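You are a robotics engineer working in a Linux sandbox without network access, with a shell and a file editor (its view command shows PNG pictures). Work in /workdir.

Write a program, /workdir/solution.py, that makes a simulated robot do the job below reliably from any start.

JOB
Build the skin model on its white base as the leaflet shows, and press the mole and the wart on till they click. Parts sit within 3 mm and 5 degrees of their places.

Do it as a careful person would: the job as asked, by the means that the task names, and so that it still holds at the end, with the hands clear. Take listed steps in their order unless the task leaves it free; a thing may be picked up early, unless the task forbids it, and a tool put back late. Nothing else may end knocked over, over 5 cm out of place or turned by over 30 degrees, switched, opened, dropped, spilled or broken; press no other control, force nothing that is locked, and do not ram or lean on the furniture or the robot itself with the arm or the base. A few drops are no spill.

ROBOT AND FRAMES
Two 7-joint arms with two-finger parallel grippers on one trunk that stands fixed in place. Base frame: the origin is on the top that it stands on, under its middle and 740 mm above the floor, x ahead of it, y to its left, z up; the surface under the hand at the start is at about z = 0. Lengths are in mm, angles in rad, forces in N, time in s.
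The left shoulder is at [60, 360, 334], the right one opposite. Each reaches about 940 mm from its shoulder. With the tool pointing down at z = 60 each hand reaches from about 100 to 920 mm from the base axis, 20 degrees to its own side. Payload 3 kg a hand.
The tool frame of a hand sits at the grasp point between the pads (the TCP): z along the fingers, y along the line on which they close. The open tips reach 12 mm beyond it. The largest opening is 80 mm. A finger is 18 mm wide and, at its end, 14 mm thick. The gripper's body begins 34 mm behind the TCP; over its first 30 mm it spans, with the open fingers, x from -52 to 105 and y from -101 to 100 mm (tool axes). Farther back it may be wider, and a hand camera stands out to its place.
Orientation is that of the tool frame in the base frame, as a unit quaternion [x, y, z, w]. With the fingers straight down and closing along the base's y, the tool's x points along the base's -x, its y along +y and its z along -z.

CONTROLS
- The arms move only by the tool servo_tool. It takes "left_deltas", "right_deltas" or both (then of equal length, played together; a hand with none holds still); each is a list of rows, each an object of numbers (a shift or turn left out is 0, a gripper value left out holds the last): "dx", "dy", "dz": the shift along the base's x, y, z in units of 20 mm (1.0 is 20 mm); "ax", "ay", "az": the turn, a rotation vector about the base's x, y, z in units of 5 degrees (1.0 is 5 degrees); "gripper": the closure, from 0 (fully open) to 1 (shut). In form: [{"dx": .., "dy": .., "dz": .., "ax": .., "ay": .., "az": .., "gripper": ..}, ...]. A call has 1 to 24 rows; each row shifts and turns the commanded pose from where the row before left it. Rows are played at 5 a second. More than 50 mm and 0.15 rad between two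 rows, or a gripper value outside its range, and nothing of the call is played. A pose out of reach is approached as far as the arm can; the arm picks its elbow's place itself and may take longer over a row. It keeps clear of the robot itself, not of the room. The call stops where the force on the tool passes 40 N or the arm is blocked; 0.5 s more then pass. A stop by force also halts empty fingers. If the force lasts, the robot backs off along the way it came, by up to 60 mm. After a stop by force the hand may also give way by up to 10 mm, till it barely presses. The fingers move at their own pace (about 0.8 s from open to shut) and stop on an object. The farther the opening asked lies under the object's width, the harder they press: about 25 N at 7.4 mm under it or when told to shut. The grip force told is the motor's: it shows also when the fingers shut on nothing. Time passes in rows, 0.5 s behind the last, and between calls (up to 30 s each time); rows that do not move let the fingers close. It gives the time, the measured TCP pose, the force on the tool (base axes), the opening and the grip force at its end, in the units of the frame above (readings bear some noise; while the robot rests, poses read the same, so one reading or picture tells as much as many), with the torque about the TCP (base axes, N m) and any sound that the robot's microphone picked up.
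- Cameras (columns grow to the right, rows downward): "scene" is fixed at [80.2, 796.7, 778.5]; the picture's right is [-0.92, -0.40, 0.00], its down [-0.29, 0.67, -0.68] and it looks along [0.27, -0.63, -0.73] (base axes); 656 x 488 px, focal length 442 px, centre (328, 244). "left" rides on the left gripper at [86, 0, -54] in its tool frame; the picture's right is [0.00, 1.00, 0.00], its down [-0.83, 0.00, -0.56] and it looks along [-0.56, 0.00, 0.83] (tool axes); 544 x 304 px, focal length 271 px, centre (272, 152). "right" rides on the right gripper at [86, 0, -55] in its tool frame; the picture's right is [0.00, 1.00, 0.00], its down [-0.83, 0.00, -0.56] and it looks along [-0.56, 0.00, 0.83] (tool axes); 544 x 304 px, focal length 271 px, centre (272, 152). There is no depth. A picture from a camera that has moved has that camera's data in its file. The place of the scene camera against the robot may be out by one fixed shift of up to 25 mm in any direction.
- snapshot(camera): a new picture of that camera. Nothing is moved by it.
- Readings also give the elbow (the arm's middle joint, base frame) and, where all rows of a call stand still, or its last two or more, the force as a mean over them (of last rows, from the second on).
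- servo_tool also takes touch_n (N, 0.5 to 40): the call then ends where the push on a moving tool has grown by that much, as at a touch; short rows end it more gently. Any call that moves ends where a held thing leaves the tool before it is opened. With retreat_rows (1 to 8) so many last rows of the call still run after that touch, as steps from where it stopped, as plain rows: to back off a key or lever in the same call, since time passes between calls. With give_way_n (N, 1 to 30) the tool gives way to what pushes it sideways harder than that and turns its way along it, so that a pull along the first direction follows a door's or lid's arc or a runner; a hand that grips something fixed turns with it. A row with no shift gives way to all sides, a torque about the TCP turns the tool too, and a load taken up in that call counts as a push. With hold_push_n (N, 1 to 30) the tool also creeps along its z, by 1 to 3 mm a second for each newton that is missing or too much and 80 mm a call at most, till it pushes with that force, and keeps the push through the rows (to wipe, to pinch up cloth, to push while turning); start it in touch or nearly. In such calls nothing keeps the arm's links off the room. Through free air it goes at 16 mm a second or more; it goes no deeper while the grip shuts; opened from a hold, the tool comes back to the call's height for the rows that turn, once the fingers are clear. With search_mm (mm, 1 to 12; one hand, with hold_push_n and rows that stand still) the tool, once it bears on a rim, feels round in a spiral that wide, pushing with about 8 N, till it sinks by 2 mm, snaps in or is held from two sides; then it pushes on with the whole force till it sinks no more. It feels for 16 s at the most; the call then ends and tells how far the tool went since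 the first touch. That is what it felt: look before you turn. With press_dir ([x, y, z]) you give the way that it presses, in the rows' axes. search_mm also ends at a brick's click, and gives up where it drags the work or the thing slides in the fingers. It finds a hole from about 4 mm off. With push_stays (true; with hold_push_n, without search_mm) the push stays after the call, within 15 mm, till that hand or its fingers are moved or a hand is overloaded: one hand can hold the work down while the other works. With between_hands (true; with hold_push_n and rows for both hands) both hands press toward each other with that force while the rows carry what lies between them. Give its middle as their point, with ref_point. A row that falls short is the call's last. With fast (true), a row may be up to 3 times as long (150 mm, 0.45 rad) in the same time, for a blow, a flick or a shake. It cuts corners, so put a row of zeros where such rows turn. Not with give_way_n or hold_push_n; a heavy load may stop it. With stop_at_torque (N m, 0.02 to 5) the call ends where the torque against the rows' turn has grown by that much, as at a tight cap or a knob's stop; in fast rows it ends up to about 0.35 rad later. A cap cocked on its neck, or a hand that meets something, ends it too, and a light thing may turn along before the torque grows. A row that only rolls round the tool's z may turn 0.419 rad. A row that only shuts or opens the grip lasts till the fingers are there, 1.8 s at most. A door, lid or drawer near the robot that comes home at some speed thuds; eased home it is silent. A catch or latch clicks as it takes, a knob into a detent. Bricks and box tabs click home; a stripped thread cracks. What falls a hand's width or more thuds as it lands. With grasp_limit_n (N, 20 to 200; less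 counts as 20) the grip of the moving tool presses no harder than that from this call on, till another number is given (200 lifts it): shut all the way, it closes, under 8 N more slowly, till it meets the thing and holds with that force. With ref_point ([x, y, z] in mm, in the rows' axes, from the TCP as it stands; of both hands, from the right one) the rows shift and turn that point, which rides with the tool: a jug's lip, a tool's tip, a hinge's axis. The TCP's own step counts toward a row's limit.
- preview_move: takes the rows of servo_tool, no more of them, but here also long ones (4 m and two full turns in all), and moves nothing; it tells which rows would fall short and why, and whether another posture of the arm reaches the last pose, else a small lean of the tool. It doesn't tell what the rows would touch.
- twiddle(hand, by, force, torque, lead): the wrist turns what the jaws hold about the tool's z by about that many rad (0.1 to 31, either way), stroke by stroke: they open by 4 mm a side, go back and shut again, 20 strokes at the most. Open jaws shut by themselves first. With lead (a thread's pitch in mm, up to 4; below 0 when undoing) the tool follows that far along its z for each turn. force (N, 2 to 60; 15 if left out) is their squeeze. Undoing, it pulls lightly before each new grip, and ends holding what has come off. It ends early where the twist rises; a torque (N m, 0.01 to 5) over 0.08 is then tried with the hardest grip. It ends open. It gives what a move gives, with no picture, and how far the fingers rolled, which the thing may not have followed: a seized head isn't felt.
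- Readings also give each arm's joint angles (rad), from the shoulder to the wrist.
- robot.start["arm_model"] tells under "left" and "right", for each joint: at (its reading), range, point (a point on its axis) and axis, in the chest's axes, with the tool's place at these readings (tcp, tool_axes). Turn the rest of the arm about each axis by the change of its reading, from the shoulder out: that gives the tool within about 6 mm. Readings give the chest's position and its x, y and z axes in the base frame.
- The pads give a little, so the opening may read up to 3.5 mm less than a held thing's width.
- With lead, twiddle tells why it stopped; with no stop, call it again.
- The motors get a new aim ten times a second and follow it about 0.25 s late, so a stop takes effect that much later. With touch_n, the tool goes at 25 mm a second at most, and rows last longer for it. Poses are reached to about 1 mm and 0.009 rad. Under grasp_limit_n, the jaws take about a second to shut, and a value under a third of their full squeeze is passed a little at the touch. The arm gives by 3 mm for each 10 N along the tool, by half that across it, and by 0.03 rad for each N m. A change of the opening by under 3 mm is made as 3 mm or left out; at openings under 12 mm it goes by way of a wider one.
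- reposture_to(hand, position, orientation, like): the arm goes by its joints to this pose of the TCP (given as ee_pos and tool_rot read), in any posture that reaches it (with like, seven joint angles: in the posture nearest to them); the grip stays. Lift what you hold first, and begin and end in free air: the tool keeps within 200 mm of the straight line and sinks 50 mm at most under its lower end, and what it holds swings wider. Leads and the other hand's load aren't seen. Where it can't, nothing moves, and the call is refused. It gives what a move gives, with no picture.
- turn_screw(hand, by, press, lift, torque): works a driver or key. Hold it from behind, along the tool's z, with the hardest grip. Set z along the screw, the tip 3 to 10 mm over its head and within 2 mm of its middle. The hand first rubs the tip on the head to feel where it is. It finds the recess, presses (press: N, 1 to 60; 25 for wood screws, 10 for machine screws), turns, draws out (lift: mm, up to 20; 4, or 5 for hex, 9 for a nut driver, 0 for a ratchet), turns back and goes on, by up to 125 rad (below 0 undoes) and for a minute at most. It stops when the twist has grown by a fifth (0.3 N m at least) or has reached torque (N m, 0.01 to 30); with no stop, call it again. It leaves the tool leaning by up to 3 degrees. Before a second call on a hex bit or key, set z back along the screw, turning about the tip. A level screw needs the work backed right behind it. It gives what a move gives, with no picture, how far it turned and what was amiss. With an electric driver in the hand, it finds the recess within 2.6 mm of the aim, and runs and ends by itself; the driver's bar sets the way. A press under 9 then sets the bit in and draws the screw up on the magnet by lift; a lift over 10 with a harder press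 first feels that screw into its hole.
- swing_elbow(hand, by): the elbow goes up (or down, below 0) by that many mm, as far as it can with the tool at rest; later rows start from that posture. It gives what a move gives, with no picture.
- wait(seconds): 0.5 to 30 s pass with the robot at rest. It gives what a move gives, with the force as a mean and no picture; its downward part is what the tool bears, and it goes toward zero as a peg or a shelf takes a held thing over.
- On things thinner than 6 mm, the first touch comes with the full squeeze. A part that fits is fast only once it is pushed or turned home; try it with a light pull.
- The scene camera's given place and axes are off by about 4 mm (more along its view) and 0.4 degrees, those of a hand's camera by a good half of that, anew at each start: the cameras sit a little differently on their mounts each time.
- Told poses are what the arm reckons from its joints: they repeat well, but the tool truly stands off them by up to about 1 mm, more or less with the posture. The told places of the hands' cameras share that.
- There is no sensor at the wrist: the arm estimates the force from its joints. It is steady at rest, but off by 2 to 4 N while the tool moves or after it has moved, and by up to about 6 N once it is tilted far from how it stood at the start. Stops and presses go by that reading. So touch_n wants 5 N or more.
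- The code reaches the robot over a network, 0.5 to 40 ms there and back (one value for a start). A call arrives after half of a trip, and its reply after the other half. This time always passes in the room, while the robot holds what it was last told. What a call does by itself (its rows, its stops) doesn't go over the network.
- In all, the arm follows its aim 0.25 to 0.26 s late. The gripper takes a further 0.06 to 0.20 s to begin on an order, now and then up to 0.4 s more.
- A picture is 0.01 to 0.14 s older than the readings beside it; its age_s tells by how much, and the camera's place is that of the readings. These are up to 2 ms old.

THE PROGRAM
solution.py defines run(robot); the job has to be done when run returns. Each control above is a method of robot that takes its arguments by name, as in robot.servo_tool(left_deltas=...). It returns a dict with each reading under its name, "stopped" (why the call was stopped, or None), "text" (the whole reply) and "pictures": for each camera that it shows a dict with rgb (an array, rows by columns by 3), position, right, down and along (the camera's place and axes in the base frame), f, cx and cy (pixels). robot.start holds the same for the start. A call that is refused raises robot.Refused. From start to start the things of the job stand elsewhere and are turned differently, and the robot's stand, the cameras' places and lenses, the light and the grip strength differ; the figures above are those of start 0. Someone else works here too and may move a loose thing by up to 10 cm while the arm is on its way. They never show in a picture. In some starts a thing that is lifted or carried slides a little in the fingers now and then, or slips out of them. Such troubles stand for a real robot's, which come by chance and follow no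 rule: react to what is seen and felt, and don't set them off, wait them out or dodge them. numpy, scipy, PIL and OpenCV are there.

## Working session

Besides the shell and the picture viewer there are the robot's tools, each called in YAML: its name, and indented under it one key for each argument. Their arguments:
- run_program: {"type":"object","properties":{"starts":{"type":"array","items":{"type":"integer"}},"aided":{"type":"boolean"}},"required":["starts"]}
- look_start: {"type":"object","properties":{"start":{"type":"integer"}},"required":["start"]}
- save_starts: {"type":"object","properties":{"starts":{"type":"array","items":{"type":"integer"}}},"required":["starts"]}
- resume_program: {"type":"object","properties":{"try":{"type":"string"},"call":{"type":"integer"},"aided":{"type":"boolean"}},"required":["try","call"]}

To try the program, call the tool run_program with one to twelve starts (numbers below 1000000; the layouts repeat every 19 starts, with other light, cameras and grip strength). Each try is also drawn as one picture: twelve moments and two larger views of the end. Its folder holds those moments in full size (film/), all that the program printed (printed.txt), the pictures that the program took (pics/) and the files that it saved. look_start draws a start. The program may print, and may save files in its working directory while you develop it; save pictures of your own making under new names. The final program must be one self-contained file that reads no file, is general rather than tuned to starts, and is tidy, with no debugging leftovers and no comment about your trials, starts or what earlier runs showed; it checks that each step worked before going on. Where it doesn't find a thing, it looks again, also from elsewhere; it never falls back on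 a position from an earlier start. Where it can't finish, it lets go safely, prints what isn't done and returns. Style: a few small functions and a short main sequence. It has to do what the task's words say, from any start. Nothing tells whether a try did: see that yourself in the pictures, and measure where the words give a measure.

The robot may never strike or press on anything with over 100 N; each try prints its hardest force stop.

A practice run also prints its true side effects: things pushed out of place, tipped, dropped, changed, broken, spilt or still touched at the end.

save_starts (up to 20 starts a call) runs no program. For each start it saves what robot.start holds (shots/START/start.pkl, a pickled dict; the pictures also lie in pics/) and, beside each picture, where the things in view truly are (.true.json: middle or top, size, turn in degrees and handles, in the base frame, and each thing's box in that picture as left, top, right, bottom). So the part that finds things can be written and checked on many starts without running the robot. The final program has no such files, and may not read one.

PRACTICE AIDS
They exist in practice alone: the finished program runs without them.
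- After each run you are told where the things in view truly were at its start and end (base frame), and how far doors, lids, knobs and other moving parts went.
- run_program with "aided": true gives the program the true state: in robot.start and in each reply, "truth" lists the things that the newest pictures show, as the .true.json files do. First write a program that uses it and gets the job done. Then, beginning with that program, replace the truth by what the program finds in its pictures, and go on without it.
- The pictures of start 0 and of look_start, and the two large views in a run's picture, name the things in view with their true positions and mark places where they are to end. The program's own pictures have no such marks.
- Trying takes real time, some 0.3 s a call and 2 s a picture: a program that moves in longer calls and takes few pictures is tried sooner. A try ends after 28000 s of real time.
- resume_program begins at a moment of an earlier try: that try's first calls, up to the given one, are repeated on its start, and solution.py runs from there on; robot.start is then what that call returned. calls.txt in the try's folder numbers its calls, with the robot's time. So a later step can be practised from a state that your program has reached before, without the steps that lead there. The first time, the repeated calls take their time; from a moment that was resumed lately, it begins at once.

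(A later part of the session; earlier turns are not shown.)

run_program:
  starts: [0,1,2,3,4,6,7,9]
  aided: true

```text
start 0: the program ran to its end; ended at 545 s after 420 calls; force stops 0; side effects: none; picture: runs/014_start0/film.png
truly, at the start (base frame, mm): fat layer middle [452.0, 272.0, 15.0], turned -88.0 degrees; dermis layer middle [335.0, 79.0, 22.0], turned -83.0 degrees; outer skin layer middle [403.0, 538.0, 7.0], turned 26.0 degrees; hair follicle middle [353.0, 240.0, 17.0], turned -67.0 degrees; hair follicle middle [262.0, 577.0, 17.0], turned 67.0 degrees; sweat gland middle [188.0, 438.0, 17.0], turned -129.0 degrees; model artery middle [357.0, -105.0, 20.0], turned -83.0 degrees; model vein middle [363.0, -150.0, 20.0], turned -83.0 degrees; model hair middle [376.0, -202.0, 56.0], turned -22.0 degrees; model hair middle [382.0, -245.0, 56.0], turned -22.0 degrees; model mole middle [141.0, 501.0, 8.0], turned 83.0 degrees; model wart middle [457.0, 77.0, 8.0], turned 141.0 degrees; leaflet middle [640.0, 123.0, 133.0], turned -88.0 degrees; model parts rest middle [366.0, -171.0, 16.0], turned -83.0 degrees; model wipes tub middle [699.0, -400.0, 70.0], turned -102.0 degrees
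truly, at the end (base frame, mm): fat layer middle [234.0, 200.0, 33.0], turned -90.0 degrees; dermis layer middle [234.0, 200.0, 70.0], turned -90.0 degrees; outer skin layer middle [233.0, 199.0, 99.0], turned -90.0 degrees; hair follicle middle [221.0, 241.0, 75.0], turned -90.0 degrees; model hair middle [376.0, -202.0, 56.0], turned -22.0 degrees; model hair middle [222.0, 152.0, 114.0], turned -90.0 degrees; model mole middle [244.0, 267.0, 114.0], turned 26.0 degrees; model wart middle [244.0, 132.0, 115.0], turned 90.0 degrees
t 2 z [65.0, 162.0]
mole left [ 0.  0. 20.] [-0.6  0.4 -0.7] True t 433.6
    before off [0. 0. 0.] yaw 0.0 tilt 0 z [0.0, 16.0]
    over off [0. 0. 0.] yaw 0.0 tilt 0 z [0.0, 16.0]
    lower 8.3 of 8.0 F [-0.4 -0.5 -4.3] gap 40.4  []
    gap 20.7 of 22 grip 24.6 F [-0.6  0.  -3.3]
    gripped off [0. 0. 0.] yaw -1.0 tilt 0 z [0.0, 16.0]
    lifted F [-0.8  1.  -3.9] [-0.   0.1 -0.1]
    lifted off [ 0.6 -0.8 -0.3] yaw -0.5 tilt 1 z [64.0, 80.0]
    carried off [ 0.3 -0.4 -0.8] yaw -0.9 tilt 1 z [162.0, 179.0]
    settled after 1 [0.3 0.3 0. ] [-0.4 -0.2 -0.3]
    lower 14.4 of 15.0 F [ 0.8 -2.6 -5. ] gap 20.7  []
    lower 1.5 of 3.6 F [-0.3  0.1 -0.1] gap 20.7  []
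    lower 0.2 of 2.1 F [-0.7  1.2  7.7] gap 20.7  []
    lower 1.3 of 1.9 F [-1.4  2.  12.3] gap 20.7  ['heard: snap']
      press z -0.9 [-3.8  0.4 14.4] None []
      press z -1.1 [-1.9  2.1 16.1] None []
      press z -2.0 [-2.2  1.7 15.6] None []
      press z -2.8 [-3.3  1.6 18. ] None []
      press z -3.9 [-2.8  1.6 17.3] None []
      press z -4.7 [-2.5  0.6 16.6] None []
      press z -5.1 [-3.   1.2 17.4] None []
      press z -5.2 [-4.6  1.  22.1] None []
      press z -5.4 [-2.5  3.4 22.2] None ['heard: pop']
    short by -5.1 [ 0.6 -0.1 -5.1]
    down off [0. 0. 0.] yaw -4.0 tilt 1 z [106.0, 123.0]
    ['heard: snap']
    PLACED off [ 0. -1. -1.] yaw -4.0 tilt 0 z [106.0, 122.0]
wart right [ 0.  0. 20.] [ 0.  0. -1.] True t 486.3
    before off [0. 0. 0.] yaw 0.0 tilt 0 z [0.0, 16.0]
    over off [0. 0. 0.] yaw 0.0 tilt 0 z [0.0, 16.0]
    lower 7.7 of 8.0 F [ 0.  -0.9  0.4] gap 40.4  []
    gap 20.9 of 22 grip 25.1 F [ 0.3  0.9 -1.6]
    gripped off [0. 1. 1.] yaw 0.0 tilt 0 z [1.0, 17.0]
    lifted F [ 0.5 -0.7 -0.4] [ 0.3  0.1 -0.2]
    lifted off [0.2 1.4 0.5] yaw 0.5 tilt 0 z [80.0, 97.0]
    carried off [0.7 0.2 0.6] yaw -0.0 tilt 0 z [179.0, 195.0]
    settled after 1 [ 0.2 -0.1 -0.4] [0.3 0.  0.1]
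    lower 14.2 of 15.0 F [ 0.1 -0.9 -1.3] gap 20.9  []
    lower 3.4 of 4.2 F [ 0.6 -1.2  1.3] gap 20.9  []
      press z -0.3 [ 0.3 -2.   4.1] None []
      press z -0.3 [-0.7 -1.3  6. ] None []
      press z -0.4 [-1.1 -2.1  8.3] None []
      press z -0.4 [-1.9 -1.6 10.3] None []
      press z -0.4 [-1.7 -1.7 10.4] None []
      press z -0.5 [-2.4 -2.2 12.6] None []
      press z -1.7 [-3.1 -5.7 13.6] None ['heard: snap']
    short by -1.7 [-0.4  0.3 -1.7]
    down off [0. 0. 0.] yaw -0.0 tilt 0 z [107.0, 123.0]
    []
    PLACED off [0. 0. 0.] yaw -0.0 tilt 0 z [107.0, 123.0]

start 1: the program ran to its end; ended at 563 s after 432 calls; force stops 0; side effects: none; picture: runs/014_start1/film.png
truly, at the start (base frame, mm): fat layer middle [263.0, 362.0, 15.0], turned -165.0 degrees; dermis layer middle [342.0, -380.0, 22.0], turned 94.0 degrees; outer skin layer middle [482.0, 394.0, 7.0], turned 174.0 degrees; hair follicle middle [283.0, -116.0, 17.0], turned 56.0 degrees; hair follicle middle [236.0, 467.0, 17.0], turned -13.0 degrees; sweat gland middle [417.0, 97.0, 17.0], turned -82.0 degrees; model artery middle [449.0, -211.0, 20.0], turned -102.0 degrees; model vein middle [440.0, -255.0, 20.0], turned -102.0 degrees; model hair middle [436.0, -308.0, 56.0], turned -42.0 degrees; model hair middle [427.0, -351.0, 56.0], turned -42.0 degrees; model mole middle [457.0, 469.0, 8.0], turned 97.0 degrees; model wart middle [513.0, -229.0, 8.0], turned -160.0 degrees; leaflet middle [576.0, 57.0, 133.0], turned -96.0 degrees; model parts rest middle [436.0, -275.0, 16.0], turned -102.0 degrees; skin model base middle [276.0, 50.0, 58.0], turned -90.0 degrees
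truly, at the end (base frame, mm): fat layer middle [284.0, 50.0, 33.0], turned -90.0 degrees; dermis layer middle [284.0, 51.0, 70.0], turned -90.0 degrees; outer skin layer middle [284.0, 51.0, 99.0], turned -90.0 degrees; hair follicle middle [198.0, -134.0, 17.0], turned 53.0 degrees; hair follicle middle [271.0, 11.0, 75.0], turned -90.0 degrees; sweat gland middle [271.0, 50.0, 75.0], turned -90.0 degrees; model artery middle [284.0, 70.0, 48.0], turned -90.0 degrees; model vein middle [284.0, 30.0, 48.0], turned -90.0 degrees; model hair middle [272.0, 83.0, 105.0], turned -91.0 degrees; model hair middle [273.0, 3.0, 114.0], turned -88.0 degrees; model mole middle [294.0, 118.0, 116.0], turned 15.0 degrees; model wart middle [294.0, -18.0, 116.0], turned 136.0 degrees
0.2] [-0.1 -0.1 -0.1]
    lower 14.0 of 15.0 F [ 0.4 -3.   0.4] gap 6.3  ['head pan, tilt: [0.033, 1.075]']
    lower 30.1 of 30.2 F [-0.7 -1.4 -1.5] gap 6.3  ['head pan, tilt: [0.033, 1.075]']
    lower 3.6 of 5.1 F [-0.8  2.   4.2] gap 6.3  ['head pan, tilt: [0.033, 1.075]']
    short by 0.5 [ 0.2 -0.4  0.5]
    down off [0.6 0.5 1. ] yaw 2.0 tilt 2 z [65.0, 162.0]
    ['head pan, tilt: [0.033, 1.075]']
    PLACED off [ 0.6 -0.5  1. ] yaw 2.0 tilt 4 z [65.0, 162.0]
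mole left [ 0.  0. 20.] [ 0.  0. -1.] True t 479.6
    before off [0. 0. 0.] yaw 0.0 tilt 0 z [0.0, 16.0]
    over off [0. 0. 0.] yaw 0.0 tilt 0 z [0.0, 16.0]
    lower 7.4 of 8.0 F [ 0.2 -1.5  0.6] gap 40.3  ['head pan, tilt: [0.033, 1.075]']
    gap 20.3 of 22 grip 29.6 F [ 0.1 -1.5  0.7]
    gripped off [0. 0. 0.] yaw 0.0 tilt 0 z [0.0, 16.0]
    lifted F [ 0.6 -0.9 -2.8] [ 0.2  0.1 -0.1]
    lifted off [-0.  -0.2 -0.1] yaw 0.0 tilt 0 z [79.0, 95.0]
    carried off [-0.5 -0.3  0.2] yaw -0.0 tilt 0 z [179.0, 195.0]
    settled after 1 [-0.1  0.1  0.1] [-0.1  0.1 -0.1]
    lower 14.4 of 15.0 F [-0.2 -0.4 -1.9] gap 20.3  ['head pan, tilt: [0.033, 1.075]']
    lower 2.0 of 3.5 F [-1.6 -1.3  4.4] gap 20.3  ['head pan, tilt: [0.033, 1.075]']
      press z 0.4 [-1.9  2.2  8.9] None ['head pan, tilt: [0.033, 1.075]']
    short by 0.6 [ 0.6 -0.3  0.6]
    down off [0. 0. 1.] yaw 0.0 tilt 0 z [108.0, 124.0]
    ['head pan, tilt: [0.033, 1.075]']
    PLACED off [0. 0. 1.] yaw 0.0 tilt 0 z [108.0, 124.0]
wart left [ 0.  0. 20.] [ 0.  0. -1.] True t 516.8
    before off [0. 0. 0.] yaw 0.0 tilt 0 z [0.0, 16.0]
    over off [0. 0. 0.] yaw 0.0 tilt 0 z [0.0, 16.0]
    lower 7.1 of 8.0 F [-0.9 -1.1 -1.2] gap 40.3  ['head pan, tilt: [0.033, 1.075]']
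    gap 20.3 of 22 grip 30.6 F [-0.9 -1.1 -0.9]
    gripped off [-1.  1.  0.] yaw 0.0 tilt 0 z [0.0, 16.0]
    lifted F [ 0.9 -2.2 -1.6] [ 0.4  0.1 -0.2]
    lifted off [-0.2 -0.   0.8] yaw 1.0 tilt 0 z [79.0, 96.0]
    carried off [-0.8  0.5  0.1] yaw 0.1 tilt 0 z [179.0, 195.0]
    settled after 1 [ 0.4 -0.4 -0.2] [-0.1 -0.2 -0. ]
    lower 13.1 of 15.0 F [ 2.2 -5.4  2.5] gap 20.3  ['head pan, tilt: [0.033, 1.075]']
    lower 4.1 of 5.1 F [ 1.7 -3.   6.9] gap 20.3  ['head pan, tilt: [0.033, 1.075]']
      press z -0.0 [ 1.7 -3.   6.7] None ['head pan, tilt: [0.033, 1.075]']
    short by 0.1 [ 0.1 -0.6  0.1]
    down off [-1.  0.  1.] yaw 1.0 tilt 1 z [107.0, 124.0]
    ['head pan, tilt: [0.033, 1.075]']
    PLACED off [0. 0. 1.] yaw 1.0 tilt 0 z [108.0, 124.0]

start 2: the program ran to its end; ended at 561 s after 442 calls; force stops 0; side effects: none; picture: runs/014_start2/film.png
truly, at the start (base frame, mm): fat layer middle [302.0, 316.0, 15.0], turned -116.0 degrees; dermis layer middle [367.0, -5.0, 22.0], turned 122.0 degrees; outer skin layer middle [407.0, 184.0, 7.0], turned -88.0 degrees; hair follicle middle [329.0, 188.0, 17.0], turned -28.0 degrees; hair follicle middle [328.0, 429.0, 17.0], turned 174.0 degrees; sweat gland middle [380.0, 501.0, 17.0], turned -176.0 degrees; model artery middle [471.0, -175.0, 20.0], turned -104.0 degrees; model vein middle [460.0, -219.0, 20.0], turned -104.0 degrees; model hair middle [454.0, -272.0, 56.0], turned -44.0 degrees; model hair middle [443.0, -315.0, 56.0], turned -44.0 degrees; model mole middle [279.0, 506.0, 8.0], turned 143.0 degrees; model wart middle [311.0, -199.0, 8.0], turned -122.0 degrees; leaflet middle [585.0, 111.0, 133.0], turned -94.0 degrees; model parts rest middle [455.0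, -239.0, 16.0], turned -104.0 degrees; model wipes tub middle [699.0, -500.0, 70.0], turned -102.0 degrees
truly, at the end (base frame, mm): fat layer middle [234.0, 100.0, 33.0], turned -90.0 degrees; dermis layer middle [234.0, 100.0, 70.0], turned -90.0 degrees; outer skin layer middle [234.0, 101.0, 99.0], turned -90.0 degrees; hair follicle middle [220.0, 141.0, 75.0], turned -90.0 degrees; hair follicle middle [221.0, 60.0, 75.0], turned -90.0 degrees; sweat gland middle [221.0, 100.0, 75.0], turned -90.0 degrees; model artery middle [234.0, 120.0, 48.0], turned -90.0 degrees; model vein middle [234.0, 80.0, 48.0], turned -90.0 degrees; model hair middle [222.0, 133.0, 114.0], turned -89.0 degrees; model hair middle [223.0, 53.0, 114.0], turned -89.0 degrees; model mole middle [244.0, 168.0, 115.0], turned 135.0 degrees; model wart middle [244.0, 32.0, 115.0], turned -90.0 degrees
gap 6.2  []
    lower 3.5 of 5.2 F [-0.9  1.8  6.1] gap 6.2  []
    short by 0.7 [ 0.3 -0.9  0.7]
    down off [ 0.7 -0.5  1. ] yaw 1.0 tilt 2 z [65.0, 162.0]
    []
    PLACED off [ 0.7 -0.5  1. ] yaw 1.0 tilt 2 z [65.0, 162.0]
mole left [ 0.  0. 20.] [ 0.1  0.6 -0.8] True t 462.6
    before off [0. 0. 0.] yaw 0.0 tilt 0 z [0.0, 16.0]
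    over off [-22. -50.   0.] yaw 18.0 tilt 0 z [0.0, 16.0]
mole left [ 0.  0. 20.] [ 0.5  0.5 -0.7] True t 475.8
    before off [0. 0. 0.] yaw 0.0 tilt 0 z [0.0, 16.0]
    over off [0. 0. 0.] yaw 0.0 tilt 0 z [0.0, 16.0]
    lower 7.8 of 8.0 F [ 0.7  1.1 -0.2] gap 40.2  []
    gap 20.7 of 22 grip 41.9 F [0.6 1.1 0.1]
    gripped off [0. 0. 0.] yaw 0.0 tilt 0 z [0.0, 16.0]
    lifted F [ 0.4  0.8 -0.5] [-0.2  0.1  0.1]
    lifted off [-0.  -0.3 -0.4] yaw -0.0 tilt 1 z [63.0, 80.0]
    carried off [-0.6  0.3 -0.4] yaw 0.2 tilt 0 z [162.0, 178.0]
    settled after 1 [0.  0.2 0. ] [-0.   0.1 -0.3]
    lower 14.5 of 15.0 F [1.6 0.6 1. ] gap 20.7  []
    lower 2.0 of 3.5 F [2.8 3.1 2.8] gap 20.7  []
      press z 0.5 [1.1 2.2 7.1] None []
      press z 0.4 [ 1.3  4.  10.9] None []
      press z 0.4 [ 0.8  4.8 14.8] None []
      press z 0.3 [-0.2  5.2 18.7] None []
      press z -0.6 [-1.6  4.5 20.2] None ['heard: snap']
    short by -0.6 [ 0.3  0.1 -0.6]
    down off [0. 0. 0.] yaw -0.0 tilt 0 z [106.0, 123.0]
    []
    PLACED off [0. 0. 0.] yaw -0.0 tilt 0 z [107.0, 123.0]
wart left [ 0.  0. 20.] [ 0.  0. -1.] True t 514.1
    before off [0. 0. 0.] yaw 0.0 tilt 0 z [0.0, 16.0]
    over off [0. 0. 0.] yaw 0.0 tilt 0 z [0.0, 16.0]
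    lower 8.1 of 8.0 F [-0.1  1.2  0.6] gap 39.8  []
    gap 19.9 of 22 grip 41.7 F [-0.1  1.3  0.7]
    gripped off [0. 0. 0.] yaw 0.0 tilt 0 z [0.0, 16.0]
    lifted F [-1.9 -0.2 -1.4] [ 0.1 -0.2 -0.1]
    lifted off [0.7 0.1 0.2] yaw 0.6 tilt 1 z [81.0, 97.0]
    carried off [ 0.3  0.2 -0.3] yaw 0.6 tilt 0 z [179.0, 196.0]
    settled after 1 [-0.1  0.1 -0.6] [0.1 0.  0.1]
    lower 14.6 of 15.0 F [-2.   0.1  1.9] gap 19.9  []
    lower 2.4 of 4.0 F [-0.5  0.1  7.3] gap 19.9  []
      press z 0.5 [-1.6  2.  12.6] None []
      press z 0.5 [-1.4  2.1 12. ] None []
      press z 0.5 [-1.9  3.  15.1] None []
      press z 0.4 [-2.4  4.  17.7] None []
      press z 0.4 [-3.   4.9 20.5] None []
      press z -0.7 [-5.2  6.1 21. ] None ['heard: snap']
    short by -0.7 [-0.3 -0.  -0.7]
    down off [0. 0. 0.] yaw 0.0 tilt 0 z [106.0, 123.0]
    []
    PLACED off [0. 0. 0.] yaw 0.0 tilt 0 z [107.0, 123.0]

start 3: the program ran to its end; ended at 554 s after 427 calls; force stops 0; side effects: none; picture: runs/014_start3/film.png
truly, at the start (base frame, mm): fat layer middle [243.0, 261.0, 15.0], turned 1.0 degrees; dermis layer middle [480.0, -462.0, 22.0], turned -33.0 degrees; outer skin layer middle [420.0, 257.0, 7.0], turned -83.0 degrees; hair follicle middle [409.0, -281.0, 17.0], turned 113.0 degrees; hair follicle middle [385.0, 553.0, 17.0], turned 145.0 degrees; sweat gland middle [365.0, 370.0, 17.0], turned -13.0 degrees; model artery middle [482.0, -221.0, 20.0], turned -92.0 degrees; model vein middle [481.0, -266.0, 20.0], turned -92.0 degrees; model hair middle [485.0, -319.0, 56.0], turned -32.0 degrees; model hair middle [483.0, -363.0, 56.0], turned -32.0 degrees; model mole middle [354.0, 234.0, 8.0], turned -73.0 degrees; model wart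 middle [423.0, -86.0, 8.0], turned 145.0 degrees; leaflet middle [657.0, -11.0, 133.0], turned -92.0 degrees; model parts rest middle [480.0, -287.0, 16.0], turned -92.0 degrees; model wipes tub middle [749.0, -550.0, 70.0], turned -102.0 degrees; skin model base middle [276.0, 50.0, 58.0], turned -90.0 degrees
truly, at the end (base frame, mm): fat layer middle [284.0, 51.0, 33.0], turned -90.0 degrees; dermis layer middle [284.0, 50.0, 70.0], turned -90.0 degrees; outer skin layer middle [285.0, 50.0, 99.0], turned -90.0 degrees; hair follicle middle [271.0, 91.0, 75.0], turned -90.0 degrees; hair follicle middle [271.0, 11.0, 75.0], turned -90.0 degrees; sweat gland middle [271.0, 50.0, 75.0], turned -90.0 degrees; model artery middle [284.0, 70.0, 48.0], turned -90.0 degrees; model vein middle [284.0, 30.0, 48.0], turned 90.0 degrees; model hair middle [273.0, 83.0, 114.0], turned -91.0 degrees; model hair middle [272.0, 2.0, 114.0], turned -92.0 degrees; model mole middle [294.0, 118.0, 115.0], turned -90.0 degrees; model wart middle [294.0, -18.0, 115.0], turned -121.0 degrees
6.3  []
    lower 4.1 of 5.2 F [0.1 1.1 6.7] gap 6.3  []
    short by 0.1 [ 0.  -0.5  0.1]
    down off [ 0.1 -0.5  1. ] yaw -2.0 tilt 2 z [65.0, 162.0]
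    []
    PLACED off [ 0.1 -1.5  1. ] yaw -2.0 tilt 4 z [65.0, 162.0]
mole left [ 0.  0. 20.] [ 0.  0. -1.] True t 465.4
    before off [0. 0. 0.] yaw 0.0 tilt 0 z [0.0, 16.0]
    over off [0. 0. 0.] yaw 0.0 tilt 0 z [0.0, 16.0]
    lower 7.9 of 8.0 F [-1.6  0.   1.1] gap 40.3  []
    gap 20.7 of 22 grip 40.2 F [-1.6  0.1  1.2]
    gripped off [1. 1. 0.] yaw 0.0 tilt 0 z [0.0, 16.0]
    lifted F [-0.7 -0.7  0.2] [ 0.1 -0.2 -0.2]
    lifted off [ 0.1  0.4 -0.1] yaw 0.4 tilt 0 z [80.0, 96.0]
    carried off [0.1 0.1 0.4] yaw 0.3 tilt 0 z [179.0, 195.0]
    settled after 0 [ 0.   0.4 -0.5] [ 0.   0.  -0.2]
    lower 14.8 of 15.0 F [-1.4  0.9  1.5] gap 20.7  []
    lower 2.0 of 3.7 F [-1.6  0.5  4.1] gap 20.7 stopped in row 8 (left hand): the force on the tool changed  []
      press z 0.7 [-1.9  0.5  4. ] None []
      press z 0.6 [-2.4  1.3  7. ] None []
      press z 0.6 [-3.4  2.1 10. ] None []
      press z 0.5 [-3.9  2.8 12.6] None []
      press z 0.5 [-3.9  2.9 12.7] None []
      press z 0.5 [-5.2  3.8 15.9] None []
      press z 0.5 [-5.   2.3 17.8] None []
      press z -0.6 [-5.8  5.6 18.6] None ['heard: snap']
    short by -0.5 [-0.2 -0.3 -0.5]
    down off [0. 0. 0.] yaw 0.0 tilt 1 z [106.0, 123.0]
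    []
    PLACED off [0. 0. 0.] yaw 0.0 tilt 0 z [107.0, 123.0]
wart left [ 0.  0. 20.] [ 0.  0. -1.] True t 506.3
    before off [0. 0. 0.] yaw 0.0 tilt 0 z [0.0, 16.0]
    over off [0. 0. 0.] yaw 0.0 tilt 0 z [0.0, 16.0]
    lower 8.0 of 8.0 F [ 1.1  0.8 -0.5] gap 39.7  []
    gap 20.1 of 22 grip 40.3 F [ 1.6  0.3 -1.6]
    gripped off [ 0. -1.  0.] yaw 0.0 tilt 0 z [0.0, 16.0]
    lifted F [-0.8  2.6 -2.3] [-0.3 -0.1 -0.1]
    lifted off [-0.2 -0.4 -0.4] yaw -0.0 tilt 1 z [79.0, 96.0]
    carried off [ 1.6 -0.1  0.1] yaw 0.7 tilt 1 z [179.0, 195.0]
    settled after 0 [-0.5  0.1  0.1] [-0.2  0.  -0.1]
    lower 14.1 of 15.0 F [-4.5  0.3  3.4] gap 20.1  []
    lower 1.9 of 3.8 F [-6.1  0.8  7.1] gap 20.1  []
    lower 0.3 of 1.9 F [-7.6  2.9 12.9] gap 20.1  []
      press z 0.6 [-7.5  2.8 12.7] None []
      press z 0.5 [-8.2  3.7 15.4] None []
      press z 0.0 [-8.3  5.1 17.9] None []
      press z -0.9 [-9.2  5.  18.8] None ['heard: snap']
    short by -0.9 [-0.5 -0.1 -0.9]
    down off [1. 0. 0.] yaw -1.0 tilt 2 z [106.0, 123.0]
    []
    PLACED off [0. 0. 0.] yaw -1.0 tilt 0 z [107.0, 123.0]

start 4: the program ran to its end; ended at 637 s after 479 calls; force stops 0; side effects: none; picture: runs/014_start4/film.png
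truly, at the start (base frame, mm): fat layer middle [355.0, 387.0, 15.0], turned 153.0 degrees; dermis layer middle [442.0, -46.0, 22.0], turned -129.0 degrees; outer skin layer middle [456.0, 108.0, 7.0], turned 11.0 degrees; hair follicle middle [274.0, -395.0, 17.0], turned 33.0 degrees; hair follicle middle [148.0, 131.0, 17.0], turned -95.0 degrees; sweat gland middle [419.0, -188.0, 17.0], turned -129.0 degrees; model artery middle [468.0, -309.0, 20.0], turned -97.0 degrees; model vein middle [463.0, -353.0, 20.0], turned -97.0 degrees; model hair middle [464.0, -407.0, 56.0], turned -36.0 degrees; model hair middle [458.0, -450.0, 56.0], turned -36.0 degrees; model mole middle [507.0, 257.0, 8.0], turned 75.0 degrees; model wart middle [148.0, -203.0, 8.0], turned 47.0 degrees; leaflet middle [679.0, 22.0, 133.0], turned -87.0 degrees; model parts rest middle [461.0, -374.0, 16.0], turned -97.0 degrees; skin model base middle [276.0, -50.0, 58.0], turned -90.0 degrees
truly, at the end (base frame, mm): fat layer middle [284.0, -50.0, 33.0], turned -90.0 degrees; dermis layer middle [284.0, -50.0, 70.0], turned -90.0 degrees; outer skin layer middle [284.0, -50.0, 99.0], turned -90.0 degrees; model artery middle [283.0, -30.0, 48.0], turned -90.0 degrees; model vein middle [285.0, -70.0, 48.0], turned 90.0 degrees; model hair middle [273.0, -17.0, 114.0], turned -88.0 degrees; model hair middle [272.0, -97.0, 114.0], turned -92.0 degrees; model mole middle [294.0, 18.0, 115.0], turned 0.0 degrees; model wart middle [294.0, -118.0, 115.0], turned -45.0 degrees
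er 4.2 of 5.9 F [ 0.2 -0.7  6.9] gap 6.5  []
    short by 0.7 [0.4 0.2 0.7]
    down off [0.1 0.5 1. ] yaw -2.0 tilt 2 z [65.0, 162.0]
    []
    PLACED off [ 0.1 -0.5  1. ] yaw -2.0 tilt 3 z [65.0, 162.0]
mole left [ 0.  0. 20.] [ 0.  0. -1.] True t 531.9
    before off [0. 0. 0.] yaw 0.0 tilt 0 z [0.0, 16.0]
    over off [0. 0. 0.] yaw 0.0 tilt 0 z [0.0, 16.0]
    lower 8.3 of 8.0 F [-1.  -0.8  1.4] gap 40.3  []
    gap 20.9 of 22 grip 30.9 F [-1.2 -0.9  1.3]
    gripped off [ 0. -1.  0.] yaw 0.0 tilt 0 z [0.0, 16.0]
    lifted F [-1.9  0.2 -1.4] [-0.1 -0.3  0.1]
    lifted off [0.5 0.1 0.1] yaw -0.1 tilt 1 z [80.0, 96.0]
    carried off [-0.5 -0.4 -0.4] yaw -0.1 tilt 0 z [179.0, 195.0]
    settled after 1 [-0.8  0.1  0.4] [ 0.2  0.  -0.2]
    lower 14.4 of 15.0 F [-1.5 -0.6  1.5] gap 20.9  []
    lower 1.6 of 3.2 F [-2.   0.2  6.3] gap 20.9  []
      press z 0.5 [-2.8  1.4  9.2] None []
      press z 0.5 [-3.6  2.4 11.8] None []
      press z 0.3 [-4.3  3.2 14.3] None []
      press z 0.3 [-4.1  3.4 14.5] None []
      press z -0.5 [-2.6  3.7 15.1] None ['heard: snap']
    short by -0.5 [ 0.2  0.6 -0.5]
    down off [0. 0. 0.] yaw -0.0 tilt 0 z [107.0, 123.0]
    []
    PLACED off [0. 0. 0.] yaw -0.0 tilt 0 z [107.0, 123.0]
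wart left [ 0.  0. 20.] [-0.1 -0.1 -1. ] True t 581.6
    before off [0. 0. 0.] yaw 0.0 tilt 0 z [0.0, 16.0]
    over off [0. 0. 0.] yaw 0.0 tilt 0 z [0.0, 16.0]
    lower 7.5 of 8.0 F [-1.5 -1.7  1.7] gap 39.9  []
    gap 20.9 of 22 grip 30.5 F [-1.5 -1.4  1.7]
    gripped off [0. 0. 0.] yaw 0.0 tilt 0 z [0.0, 16.0]
    lifted F [-0.7 -1.9 -1.2] [ 0.  -0.1  0. ]
    lifted off [ 0.6 -0.  -0.4] yaw -0.4 tilt 0 z [78.0, 94.0]
    carried off [-0.1 -0.1 -0.1] yaw -0.5 tilt 0 z [177.0, 193.0]
    settled after 1 [ 0.3 -0.1  0.2] [ 0.1 -0.1  0. ]
    lower 14.1 of 15.0 F [0.2 0.3 1. ] gap 20.9  []
    lower 2.1 of 3.7 F [1.7 0.3 5.7] gap 20.9  []
      press z 0.5 [-0.4  1.4  8.3] None []
      press z 0.5 [-0.4  0.2 10.2] None []
      press z 0.4 [-0.3  2.3 12.4] None []
      press z 0.3 [-0.2  2.  12.4] None []
      press z 0.3 [-1.3  1.7 14.9] None []
      press z 0.3 [-2.2  2.2 17. ] None []
      press z 0.2 [-1.   1.6 19. ] None []
      press z -0.6 [-2.4  3.1 19.3] None []
      press z -1.4 [-1.2  1.6 19.1] None []
      press z -2.9 [-1.5  2.7 18.7] None ['heard: snap']
    short by -2.8 [ 0.4 -0.5 -2.8]
    down off [0. 0. 0.] yaw 0.0 tilt 0 z [107.0, 123.0]
    []
    PLACED off [0. 0. 0.] yaw 0.0 tilt 0 z [107.0, 123.0]

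start 6: the program ran to its end; ended at 604 s after 451 calls; force stops 0; side effects: none; picture: runs/014_start6/film.png
truly, at the start (base frame, mm): fat layer middle [134.0, 214.0, 15.0], turned -132.0 degrees; dermis layer middle [128.0, -83.0, 22.0], turned 74.0 degrees; outer skin layer middle [615.0, 287.0, 7.0], turned -47.0 degrees; hair follicle middle [412.0, 101.0, 17.0], turned -68.0 degrees; hair follicle middle [377.0, 158.0, 17.0], turned -78.0 degrees; sweat gland middle [344.0, 247.0, 17.0], turned -107.0 degrees; model artery middle [444.0, -177.0, 20.0], turned -87.0 degrees; model vein middle [447.0, -222.0, 20.0], turned -87.0 degrees; model hair middle [456.0, -275.0, 56.0], turned -27.0 degrees; model hair middle [458.0, -318.0, 56.0], turned -27.0 degrees; model mole middle [400.0, 225.0, 8.0], turned 126.0 degrees; model wart middle [338.0, -215.0, 8.0], turned -154.0 degrees; leaflet middle [666.0, -31.0, 133.0], turned -91.0 degrees; model parts rest middle [448.0, -243.0, 16.0], turned -87.0 degrees; skin model base middle [276.0, 50.0, 58.0], turned -90.0 degrees
truly, at the end (base frame, mm): fat layer middle [284.0, 50.0, 33.0], turned -90.0 degrees; dermis layer middle [284.0, 50.0, 70.0], turned -90.0 degrees; outer skin layer middle [284.0, 50.0, 99.0], turned -90.0 degrees; hair follicle middle [271.0, 91.0, 75.0], turned -90.0 degrees; hair follicle middle [271.0, 10.0, 75.0], turned -90.0 degrees; sweat gland middle [271.0, 51.0, 75.0], turned -90.0 degrees; model artery middle [284.0, 70.0, 48.0], turned -90.0 degrees; model vein middle [284.0, 30.0, 48.0], turned -90.0 degrees; model hair middle [272.0, 82.0, 114.0], turned -85.0 degrees; model hair middle [272.0, 2.0, 114.0], turned -90.0 degrees; model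 mole middle [294.0, 118.0, 115.0], turned 89.0 degrees; model wart middle [294.0, -18.0, 115.0], turned -60.0 degrees
 [-0.1 -0.5  1. ] yaw 0.0 tilt 2 z [65.0, 162.0]
    []
    PLACED off [-0.1 -0.5  1. ] yaw 0.0 tilt 2 z [65.0, 162.0]
mole left [ 0.  0. 20.] [ 0.  0. -1.] True t 508.2
    before off [0. 0. 0.] yaw 0.0 tilt 0 z [0.0, 16.0]
    over off [0. 0. 0.] yaw 0.0 tilt 0 z [0.0, 16.0]
    lower 7.3 of 8.0 F [-1.1 -1.2 -0.5] gap 40.4  []
    gap 20.8 of 22 grip 29.9 F [-1.1 -1.1 -0.4]
    gripped off [-1.  0.  0.] yaw 0.0 tilt 0 z [0.0, 16.0]
    lifted F [-0.7  0.  -1.3] [-0.1  0.1  0. ]
    lifted off [0.5 0.  0. ] yaw 0.1 tilt 1 z [80.0, 96.0]
    carried off [-0.7 -0.3 -0.3] yaw -0.2 tilt 0 z [179.0, 195.0]
    settled after 1 [-0.3  0.   0.1] [-0.  -0.4  0.3]
    lower 14.6 of 15.0 F [ 0.6  0.2 -0.3] gap 20.8  []
    lower 1.2 of 3.3 F [-1.1  0.1 -0.8] gap 20.8 stopped in row 7 (left hand): the force on the tool changed  []
    lower 0.1 of 2.1 F [-2.5  1.5  5.1] gap 20.8  []
    lower 0.1 of 2.0 F [-4.1  3.1 11. ] gap 20.8  []
    lower 0.3 of 1.9 F [-5.3  4.6 16.4] gap 20.8  []
      press z -0.3 [-3.6  4.  17.2] None []
      press z -1.3 [-3.6  3.9 16.6] None []
      press z -1.7 [-3.2  4.1 17.7] None []
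      press z -2.1 [-3.1  4.2 18.2] None []
      press z -3.4 [-6.5  4.7 18.6] None ['heard: snap']
    short by -3.5 [ 0.3 -0.6 -3.5]
    down off [0. 0. 0.] yaw -0.0 tilt 0 z [106.0, 123.0]
    []
    PLACED off [0. 0. 0.] yaw -1.0 tilt 0 z [107.0, 123.0]
wart left [ 0.  0. 20.] [ 0.  0. -1.] True t 552.1
    before off [0. 0. 0.] yaw 0.0 tilt 0 z [0.0, 16.0]
    over off [0. 0. 0.] yaw 0.0 tilt 0 z [0.0, 16.0]
    lower 8.0 of 8.0 F [0.  0.2 0.2] gap 40.0  []
    gap 20.8 of 22 grip 30.4 F [0.3 0.5 0.6]
    gripped off [0. 0. 0.] yaw 0.0 tilt 0 z [0.0, 16.0]
    lifted F [-0.6  1.1 -1.2] [-0.   0.1  0.1]
    lifted off [ 0.1 -0.  -0.2] yaw 0.0 tilt 1 z [81.0, 97.0]
    carried off [-0.6 -0.   0.3] yaw -0.0 tilt 0 z [180.0, 196.0]
    settled after 1 [ 0.8  0.1 -0.2] [-0.1 -0.2  0.1]
    lower 14.6 of 15.0 F [-0.5 -1.   0. ] gap 20.8  []
    lower 2.1 of 3.6 F [-0.7 -0.9  3.3] gap 20.8  []
      press z 0.4 [ 0.8 -1.1  5.2] None []
      press z 0.4 [-1.3  0.1  7.7] None []
      press z 0.4 [-0.7 -1.1  7.9] None []
      press z 0.3 [-0.3 -0.2  9.7] None []
      press z 0.3 [-1.2 -1.1 11.9] None []
      press z 0.2 [-1.6 -0.5 14.4] None []
      press z -0.7 [-0.2  3.7 15.6] None ['heard: snap']
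    short by -0.7 [ 0.3 -0.1 -0.7]
    down off [0. 0. 0.] yaw 0.0 tilt 0 z [107.0, 123.0]
    []
    PLACED off [0. 0. 0.] yaw 0.0 tilt 0 z [107.0, 123.0]

start 7: the program ran to its end; ended at 558 s after 424 calls; force stops 0; side effects: none; picture: runs/014_start7/film.png
truly, at the start (base frame, mm): fat layer middle [364.0, 260.0, 15.0], turned -108.0 degrees; dermis layer middle [95.0, -554.0, 22.0], turned -125.0 degrees; outer skin layer middle [400.0, -73.0, 7.0], turned 88.0 degrees; hair follicle middle [418.0, -230.0, 17.0], turned -110.0 degrees; sweat gland middle [476.0, -117.0, 17.0], turned 118.0 degrees; model artery middle [335.0, -375.0, 20.0], turned -65.0 degrees; model vein middle [354.0, -415.0, 20.0], turned -65.0 degrees; model hair middle [382.0, -461.0, 56.0], turned -5.0 degrees; model hair middle [401.0, -501.0, 56.0], turned -5.0 degrees; model mole middle [499.0, 47.0, 8.0], turned 108.0 degrees; model wart middle [487.0, -238.0, 8.0], turned 69.0 degrees; leaflet middle [648.0, -55.0, 133.0], turned -85.0 degrees; model parts rest middle [363.0, -435.0, 16.0], turned -65.0 degrees; skin model base middle [276.0, -150.0, 58.0], turned -90.0 degrees
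truly, at the end (base frame, mm): fat layer middle [284.0, -150.0, 33.0], turned -90.0 degrees; dermis layer middle [285.0, -150.0, 70.0], turned -90.0 degrees; outer skin layer middle [284.0, -150.0, 99.0], turned -90.0 degrees; hair follicle middle [271.0, -190.0, 75.0], turned -90.0 degrees; model hair middle [382.0, -461.0, 56.0], turned -5.0 degrees; model hair middle [401.0, -501.0, 56.0], turned -5.0 degrees; model mole middle [294.0, -82.0, 115.0], turned 20.0 degrees; model wart middle [294.0, -218.0, 115.0], turned 90.0 degrees; model parts rest middle [363.0, -434.0, 16.0], turned -65.0 degrees
0, 106.0]
TROUBLE hair relay
TROUBLE hair relay
mole left [ 0.  0. 20.] [ 0.  0. -1.] True t 454.4
    before off [0. 0. 0.] yaw 0.0 tilt 0 z [0.0, 16.0]
    over off [0. 0. 0.] yaw 0.0 tilt 0 z [0.0, 16.0]
    lower 7.7 of 8.0 F [1.  0.  2.8] gap 40.3  []
    gap 20.1 of 22 grip 28.3 F [-0.5 -0.5  2.3]
    gripped off [0. 0. 0.] yaw 0.0 tilt 0 z [0.0, 16.0]
    lifted F [ 2.3 -0.8  0.2] [0.1 0.1 0. ]
    lifted off [ 0.1 -0.5  0.5] yaw 0.4 tilt 0 z [80.0, 96.0]
    carried off [ 0.3  0.2 -0. ] yaw 3.9 tilt 3 z [178.0, 195.0]
    settled after 1 [ 0.5 -0.1 -0.6] [0.3 0.1 0.2]
    lower 14.6 of 15.0 F [ 1.6 -0.1  3.1] gap 20.1  []
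    lower 2.0 of 4.0 F [0.4 0.7 8.8] gap 20.1  []
    lower 0.4 of 2.0 F [ 0.1  2.2 12.8] gap 20.1  []
      press z 0.6 [ 1.3  1.5 12.7] None []
      press z 0.5 [ 1.2  1.8 14.6] None []
      press z 0.2 [-0.7  3.9 17.2] None []
      press z -0.5 [-0.4  4.  17. ] None ['heard: snap']
    short by -0.5 [ 0.3 -0.1 -0.5]
    down off [0. 0. 0.] yaw 4.0 tilt 2 z [106.0, 123.0]
    []
    PLACED off [0. 0. 0.] yaw 4.0 tilt 0 z [107.0, 123.0]
wart left [ 0.  0. 20.] [ 0.  0. -1.] True t 499.2
    before off [0. 0. 0.] yaw 0.0 tilt 0 z [0.0, 16.0]
    over off [0. 0. 0.] yaw 0.0 tilt 0 z [0.0, 16.0]
    lower 7.3 of 8.0 F [1.2 0.1 2.7] gap 40.0  []
    gap 20.8 of 22 grip 28.3 F [1.5 0.  3.1]
    gripped off [ 0. -1.  0.] yaw 0.0 tilt 0 z [0.0, 16.0]
    lifted F [ 1.4 -0.5 -0.8] [-0.1  0.1 -0.1]
    lifted off [ 0.3 -0.9  0. ] yaw 0.0 tilt 0 z [80.0, 96.0]
    carried off [-0.4 -0.4 -0.2] yaw 0.2 tilt 0 z [179.0, 195.0]
    settled after 1 [ 0.8  0.3 -0.3] [-0.1 -0.   0.1]
    lower 14.9 of 15.0 F [1.4 0.7 3.2] gap 20.8  []
    lower 1.8 of 3.4 F [0.9 0.8 7.3] gap 20.8  []
      press z 0.6 [1.  0.9 7.3] None []
      press z 0.6 [0.3 1.7 9.4] None []
      press z 0.5 [-0.1  3.  11.6] None []
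      press z 0.5 [ 1.   2.2 12.9] None []
      press z 0.5 [-0.7  5.1 15.9] None []
      press z 0.5 [-1.7  6.  17.8] None []
      press z 0.4 [ 0.2  5.1 19.4] None []
      press z -0.6 [-1.9  6.4 19.7] None []
      press z -0.8 [-1.4  5.9 19.8] None []
      press z -1.3 [ 0.3  4.8 19.3] None []
      press z -1.7 [ 0.4  2.4 19.6] None []
      press z -2.4 [-0.5  3.2 21.8] None []
      press z -2.7 [-0.7  3.6 22. ] None []
      press z -4.6 [-1.   3.5 20.2] None ['heard: snap']
    short by -4.7 [-0.1 -0.6 -4.7]
    down off [0. 0. 0.] yaw -0.0 tilt 0 z [107.0, 123.0]
    []
    PLACED off [0. 0. 0.] yaw -0.0 tilt 0 z [107.0, 123.0]

start 9: the program ran to its end; ended at 571 s after 436 calls; force stops 0; side effects: none; picture: runs/014_start9/film.png
truly, at the start (base frame, mm): fat layer middle [467.0, 120.0, 15.0], turned 93.0 degrees; dermis layer middle [195.0, -505.0, 22.0], turned 139.0 degrees; outer skin layer middle [135.0, -62.0, 7.0], turned 72.0 degrees; hair follicle middle [388.0, -342.0, 17.0], turned -88.0 degrees; hair follicle middle [531.0, -67.0, 17.0], turned 93.0 degrees; sweat gland middle [478.0, -253.0, 17.0], turned 108.0 degrees; model artery middle [323.0, -524.0, 20.0], turned -82.0 degrees; model vein middle [329.0, -569.0, 20.0], turned -82.0 degrees; model hair middle [342.0, -620.0, 56.0], turned -22.0 degrees; model hair middle [348.0, -664.0, 56.0], turned -22.0 degrees; model mole middle [486.0, -63.0, 8.0], turned -141.0 degrees; model wart middle [551.0, -554.0, 8.0], turned -14.0 degrees; model parts rest middle [331.0, -590.0, 16.0], turned -82.0 degrees; leaflet middle [692.0, -225.0, 133.0], turned -88.0 degrees; skin model base middle [276.0, -250.0, 58.0], turned -90.0 degrees
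truly, at the end (base frame, mm): fat layer middle [284.0, -251.0, 33.0], turned -90.0 degrees; dermis layer middle [284.0, -250.0, 70.0], turned -90.0 degrees; outer skin layer middle [284.0, -251.0, 99.0], turned -90.0 degrees; hair follicle middle [271.0, -210.0, 75.0], turned -90.0 degrees; hair follicle middle [270.0, -289.0, 75.0], turned -90.0 degrees; sweat gland middle [271.0, -249.0, 75.0], turned -90.0 degrees; model artery middle [337.0, -188.0, 7.0], turned -5.0 degrees; model hair middle [342.0, -620.0, 56.0], turned -22.0 degrees; model hair middle [348.0, -664.0, 56.0], turned -22.0 degrees; model mole middle [294.0, -182.0, 115.0], turned -166.0 degrees; model wart middle [294.0, -318.0, 115.0], turned 14.0 degrees; model parts rest middle [331.0, -590.0, 16.0], turned -82.0 degrees
ower 14.1 of 15.0 F [0.4 0.3 0.4] gap 49.2  []
    lower 12.5 of 12.6 F [0.3 1.4 2.2] gap 49.2  []
    lower 0.6 of 5.1 F [-1.7  4.9 11.6] gap 49.2  []
    lower 0.1 of 4.5 F [-1.3  3.9  6.4] gap 49.2 stopped in row 9 (left hand): the force on the tool changed  []
    short by 3.4 [ 0.1 -0.1  3.4]
    down off [ 0. -1.  0.] yaw 0.0 tilt 0 z [92.0, 106.0]
    []
    PLACED off [ 0. -1.  0.] yaw 0.0 tilt 0 z [92.0, 106.0]
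TROUBLE hair relay
TROUBLE hair relay
mole left [ 0.  0. 20.] [ 0.  0. -1.] True t 475.5
    before off [0. 0. 0.] yaw 0.0 tilt 0 z [0.0, 16.0]
    over off [0. 0. 0.] yaw 0.0 tilt 0 z [0.0, 16.0]
    lower 7.7 of 8.0 F [-0.9  1.8  2.7] gap 40.3  []
    gap 20.0 of 22 grip 38.0 F [-0.8  1.8  2.7]
    gripped off [0. 0. 0.] yaw 0.0 tilt 0 z [0.0, 16.0]
    lifted F [0.1 1.9 0.2] [-0.3  0.1  0.1]
    lifted off [-0.4 -0.6 -0. ] yaw 0.2 tilt 1 z [79.0, 95.0]
    carried off [-0.2 -0.  -0.2] yaw 0.1 tilt 1 z [178.0, 194.0]
    settled after 0 [ 0.1  0.5 -0.8] [-0.  -0.1  0.1]
    lower 14.6 of 15.0 F [-0.2  2.6  3.6] gap 20.0  []
    lower 2.4 of 4.2 F [0.  6.1 7.4] gap 20.0  []
    lower 0.1 of 1.8 F [-0.9  8.3 11.7] gap 20.0  []
      press z 0.7 [-1.5  9.3 13.9] None []
      press z 0.6 [-1.7 10.  15.9] None []
      press z -0.5 [-1.7  9.7 17. ] None ['heard: snap']
    short by -0.5 [ 0.3  0.5 -0.5]
    down off [0. 0. 0.] yaw 0.0 tilt 1 z [106.0, 123.0]
    []
    PLACED off [0. 0. 0.] yaw -1.0 tilt 0 z [107.0, 123.0]
wart right [ 0.  0. 20.] [-0.6  0.4 -0.7] True t 517.9
    before off [0. 0. 0.] yaw 0.0 tilt 0 z [0.0, 16.0]
    over off [0. 0. 0.] yaw 0.0 tilt 0 z [0.0, 16.0]
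    lower 8.1 of 8.0 F [-0.6 -0.7  2.4] gap 40.3  []
    gap 20.4 of 22 grip 38.1 F [-1.  -0.4  1.8]
    gripped off [0. 1. 0.] yaw 0.0 tilt 0 z [0.0, 16.0]
    lifted F [-0.9 -0.9 -0.9] [-0.   0.1  0.3]
    lifted off [ 0.2  0.9 -0.1] yaw -0.4 tilt 0 z [64.0, 80.0]
    carried off [0.4 0.1 0.7] yaw -0.7 tilt 0 z [163.0, 180.0]
    settled after 0 [-0.5 -0.1  0.8] [0.1 0.2 0.3]
    lower 14.1 of 15.0 F [-2.  -1.5  1.7] gap 20.4  []
    lower 1.6 of 3.1 F [-2.3 -1.9  5.9] gap 20.4  []
      press z 0.4 [-3.1 -1.8  9.9] None []
      press z 0.3 [-4.2 -1.6 14.1] None []
      press z 0.2 [-5.1 -1.5 18.1] None []
      press z 0.2 [-5.1 -1.5 18. ] None []
      press z -0.7 [-6.5 -1.2 19. ] None ['heard: snap']
    short by -0.6 [-0.  -0.3 -0.6]
    down off [0. 0. 0.] yaw -1.0 tilt 0 z [107.0, 123.0]
    []
    PLACED off [0. 0. 0.] yaw -1.0 tilt 0 z [107.0, 123.0]
```

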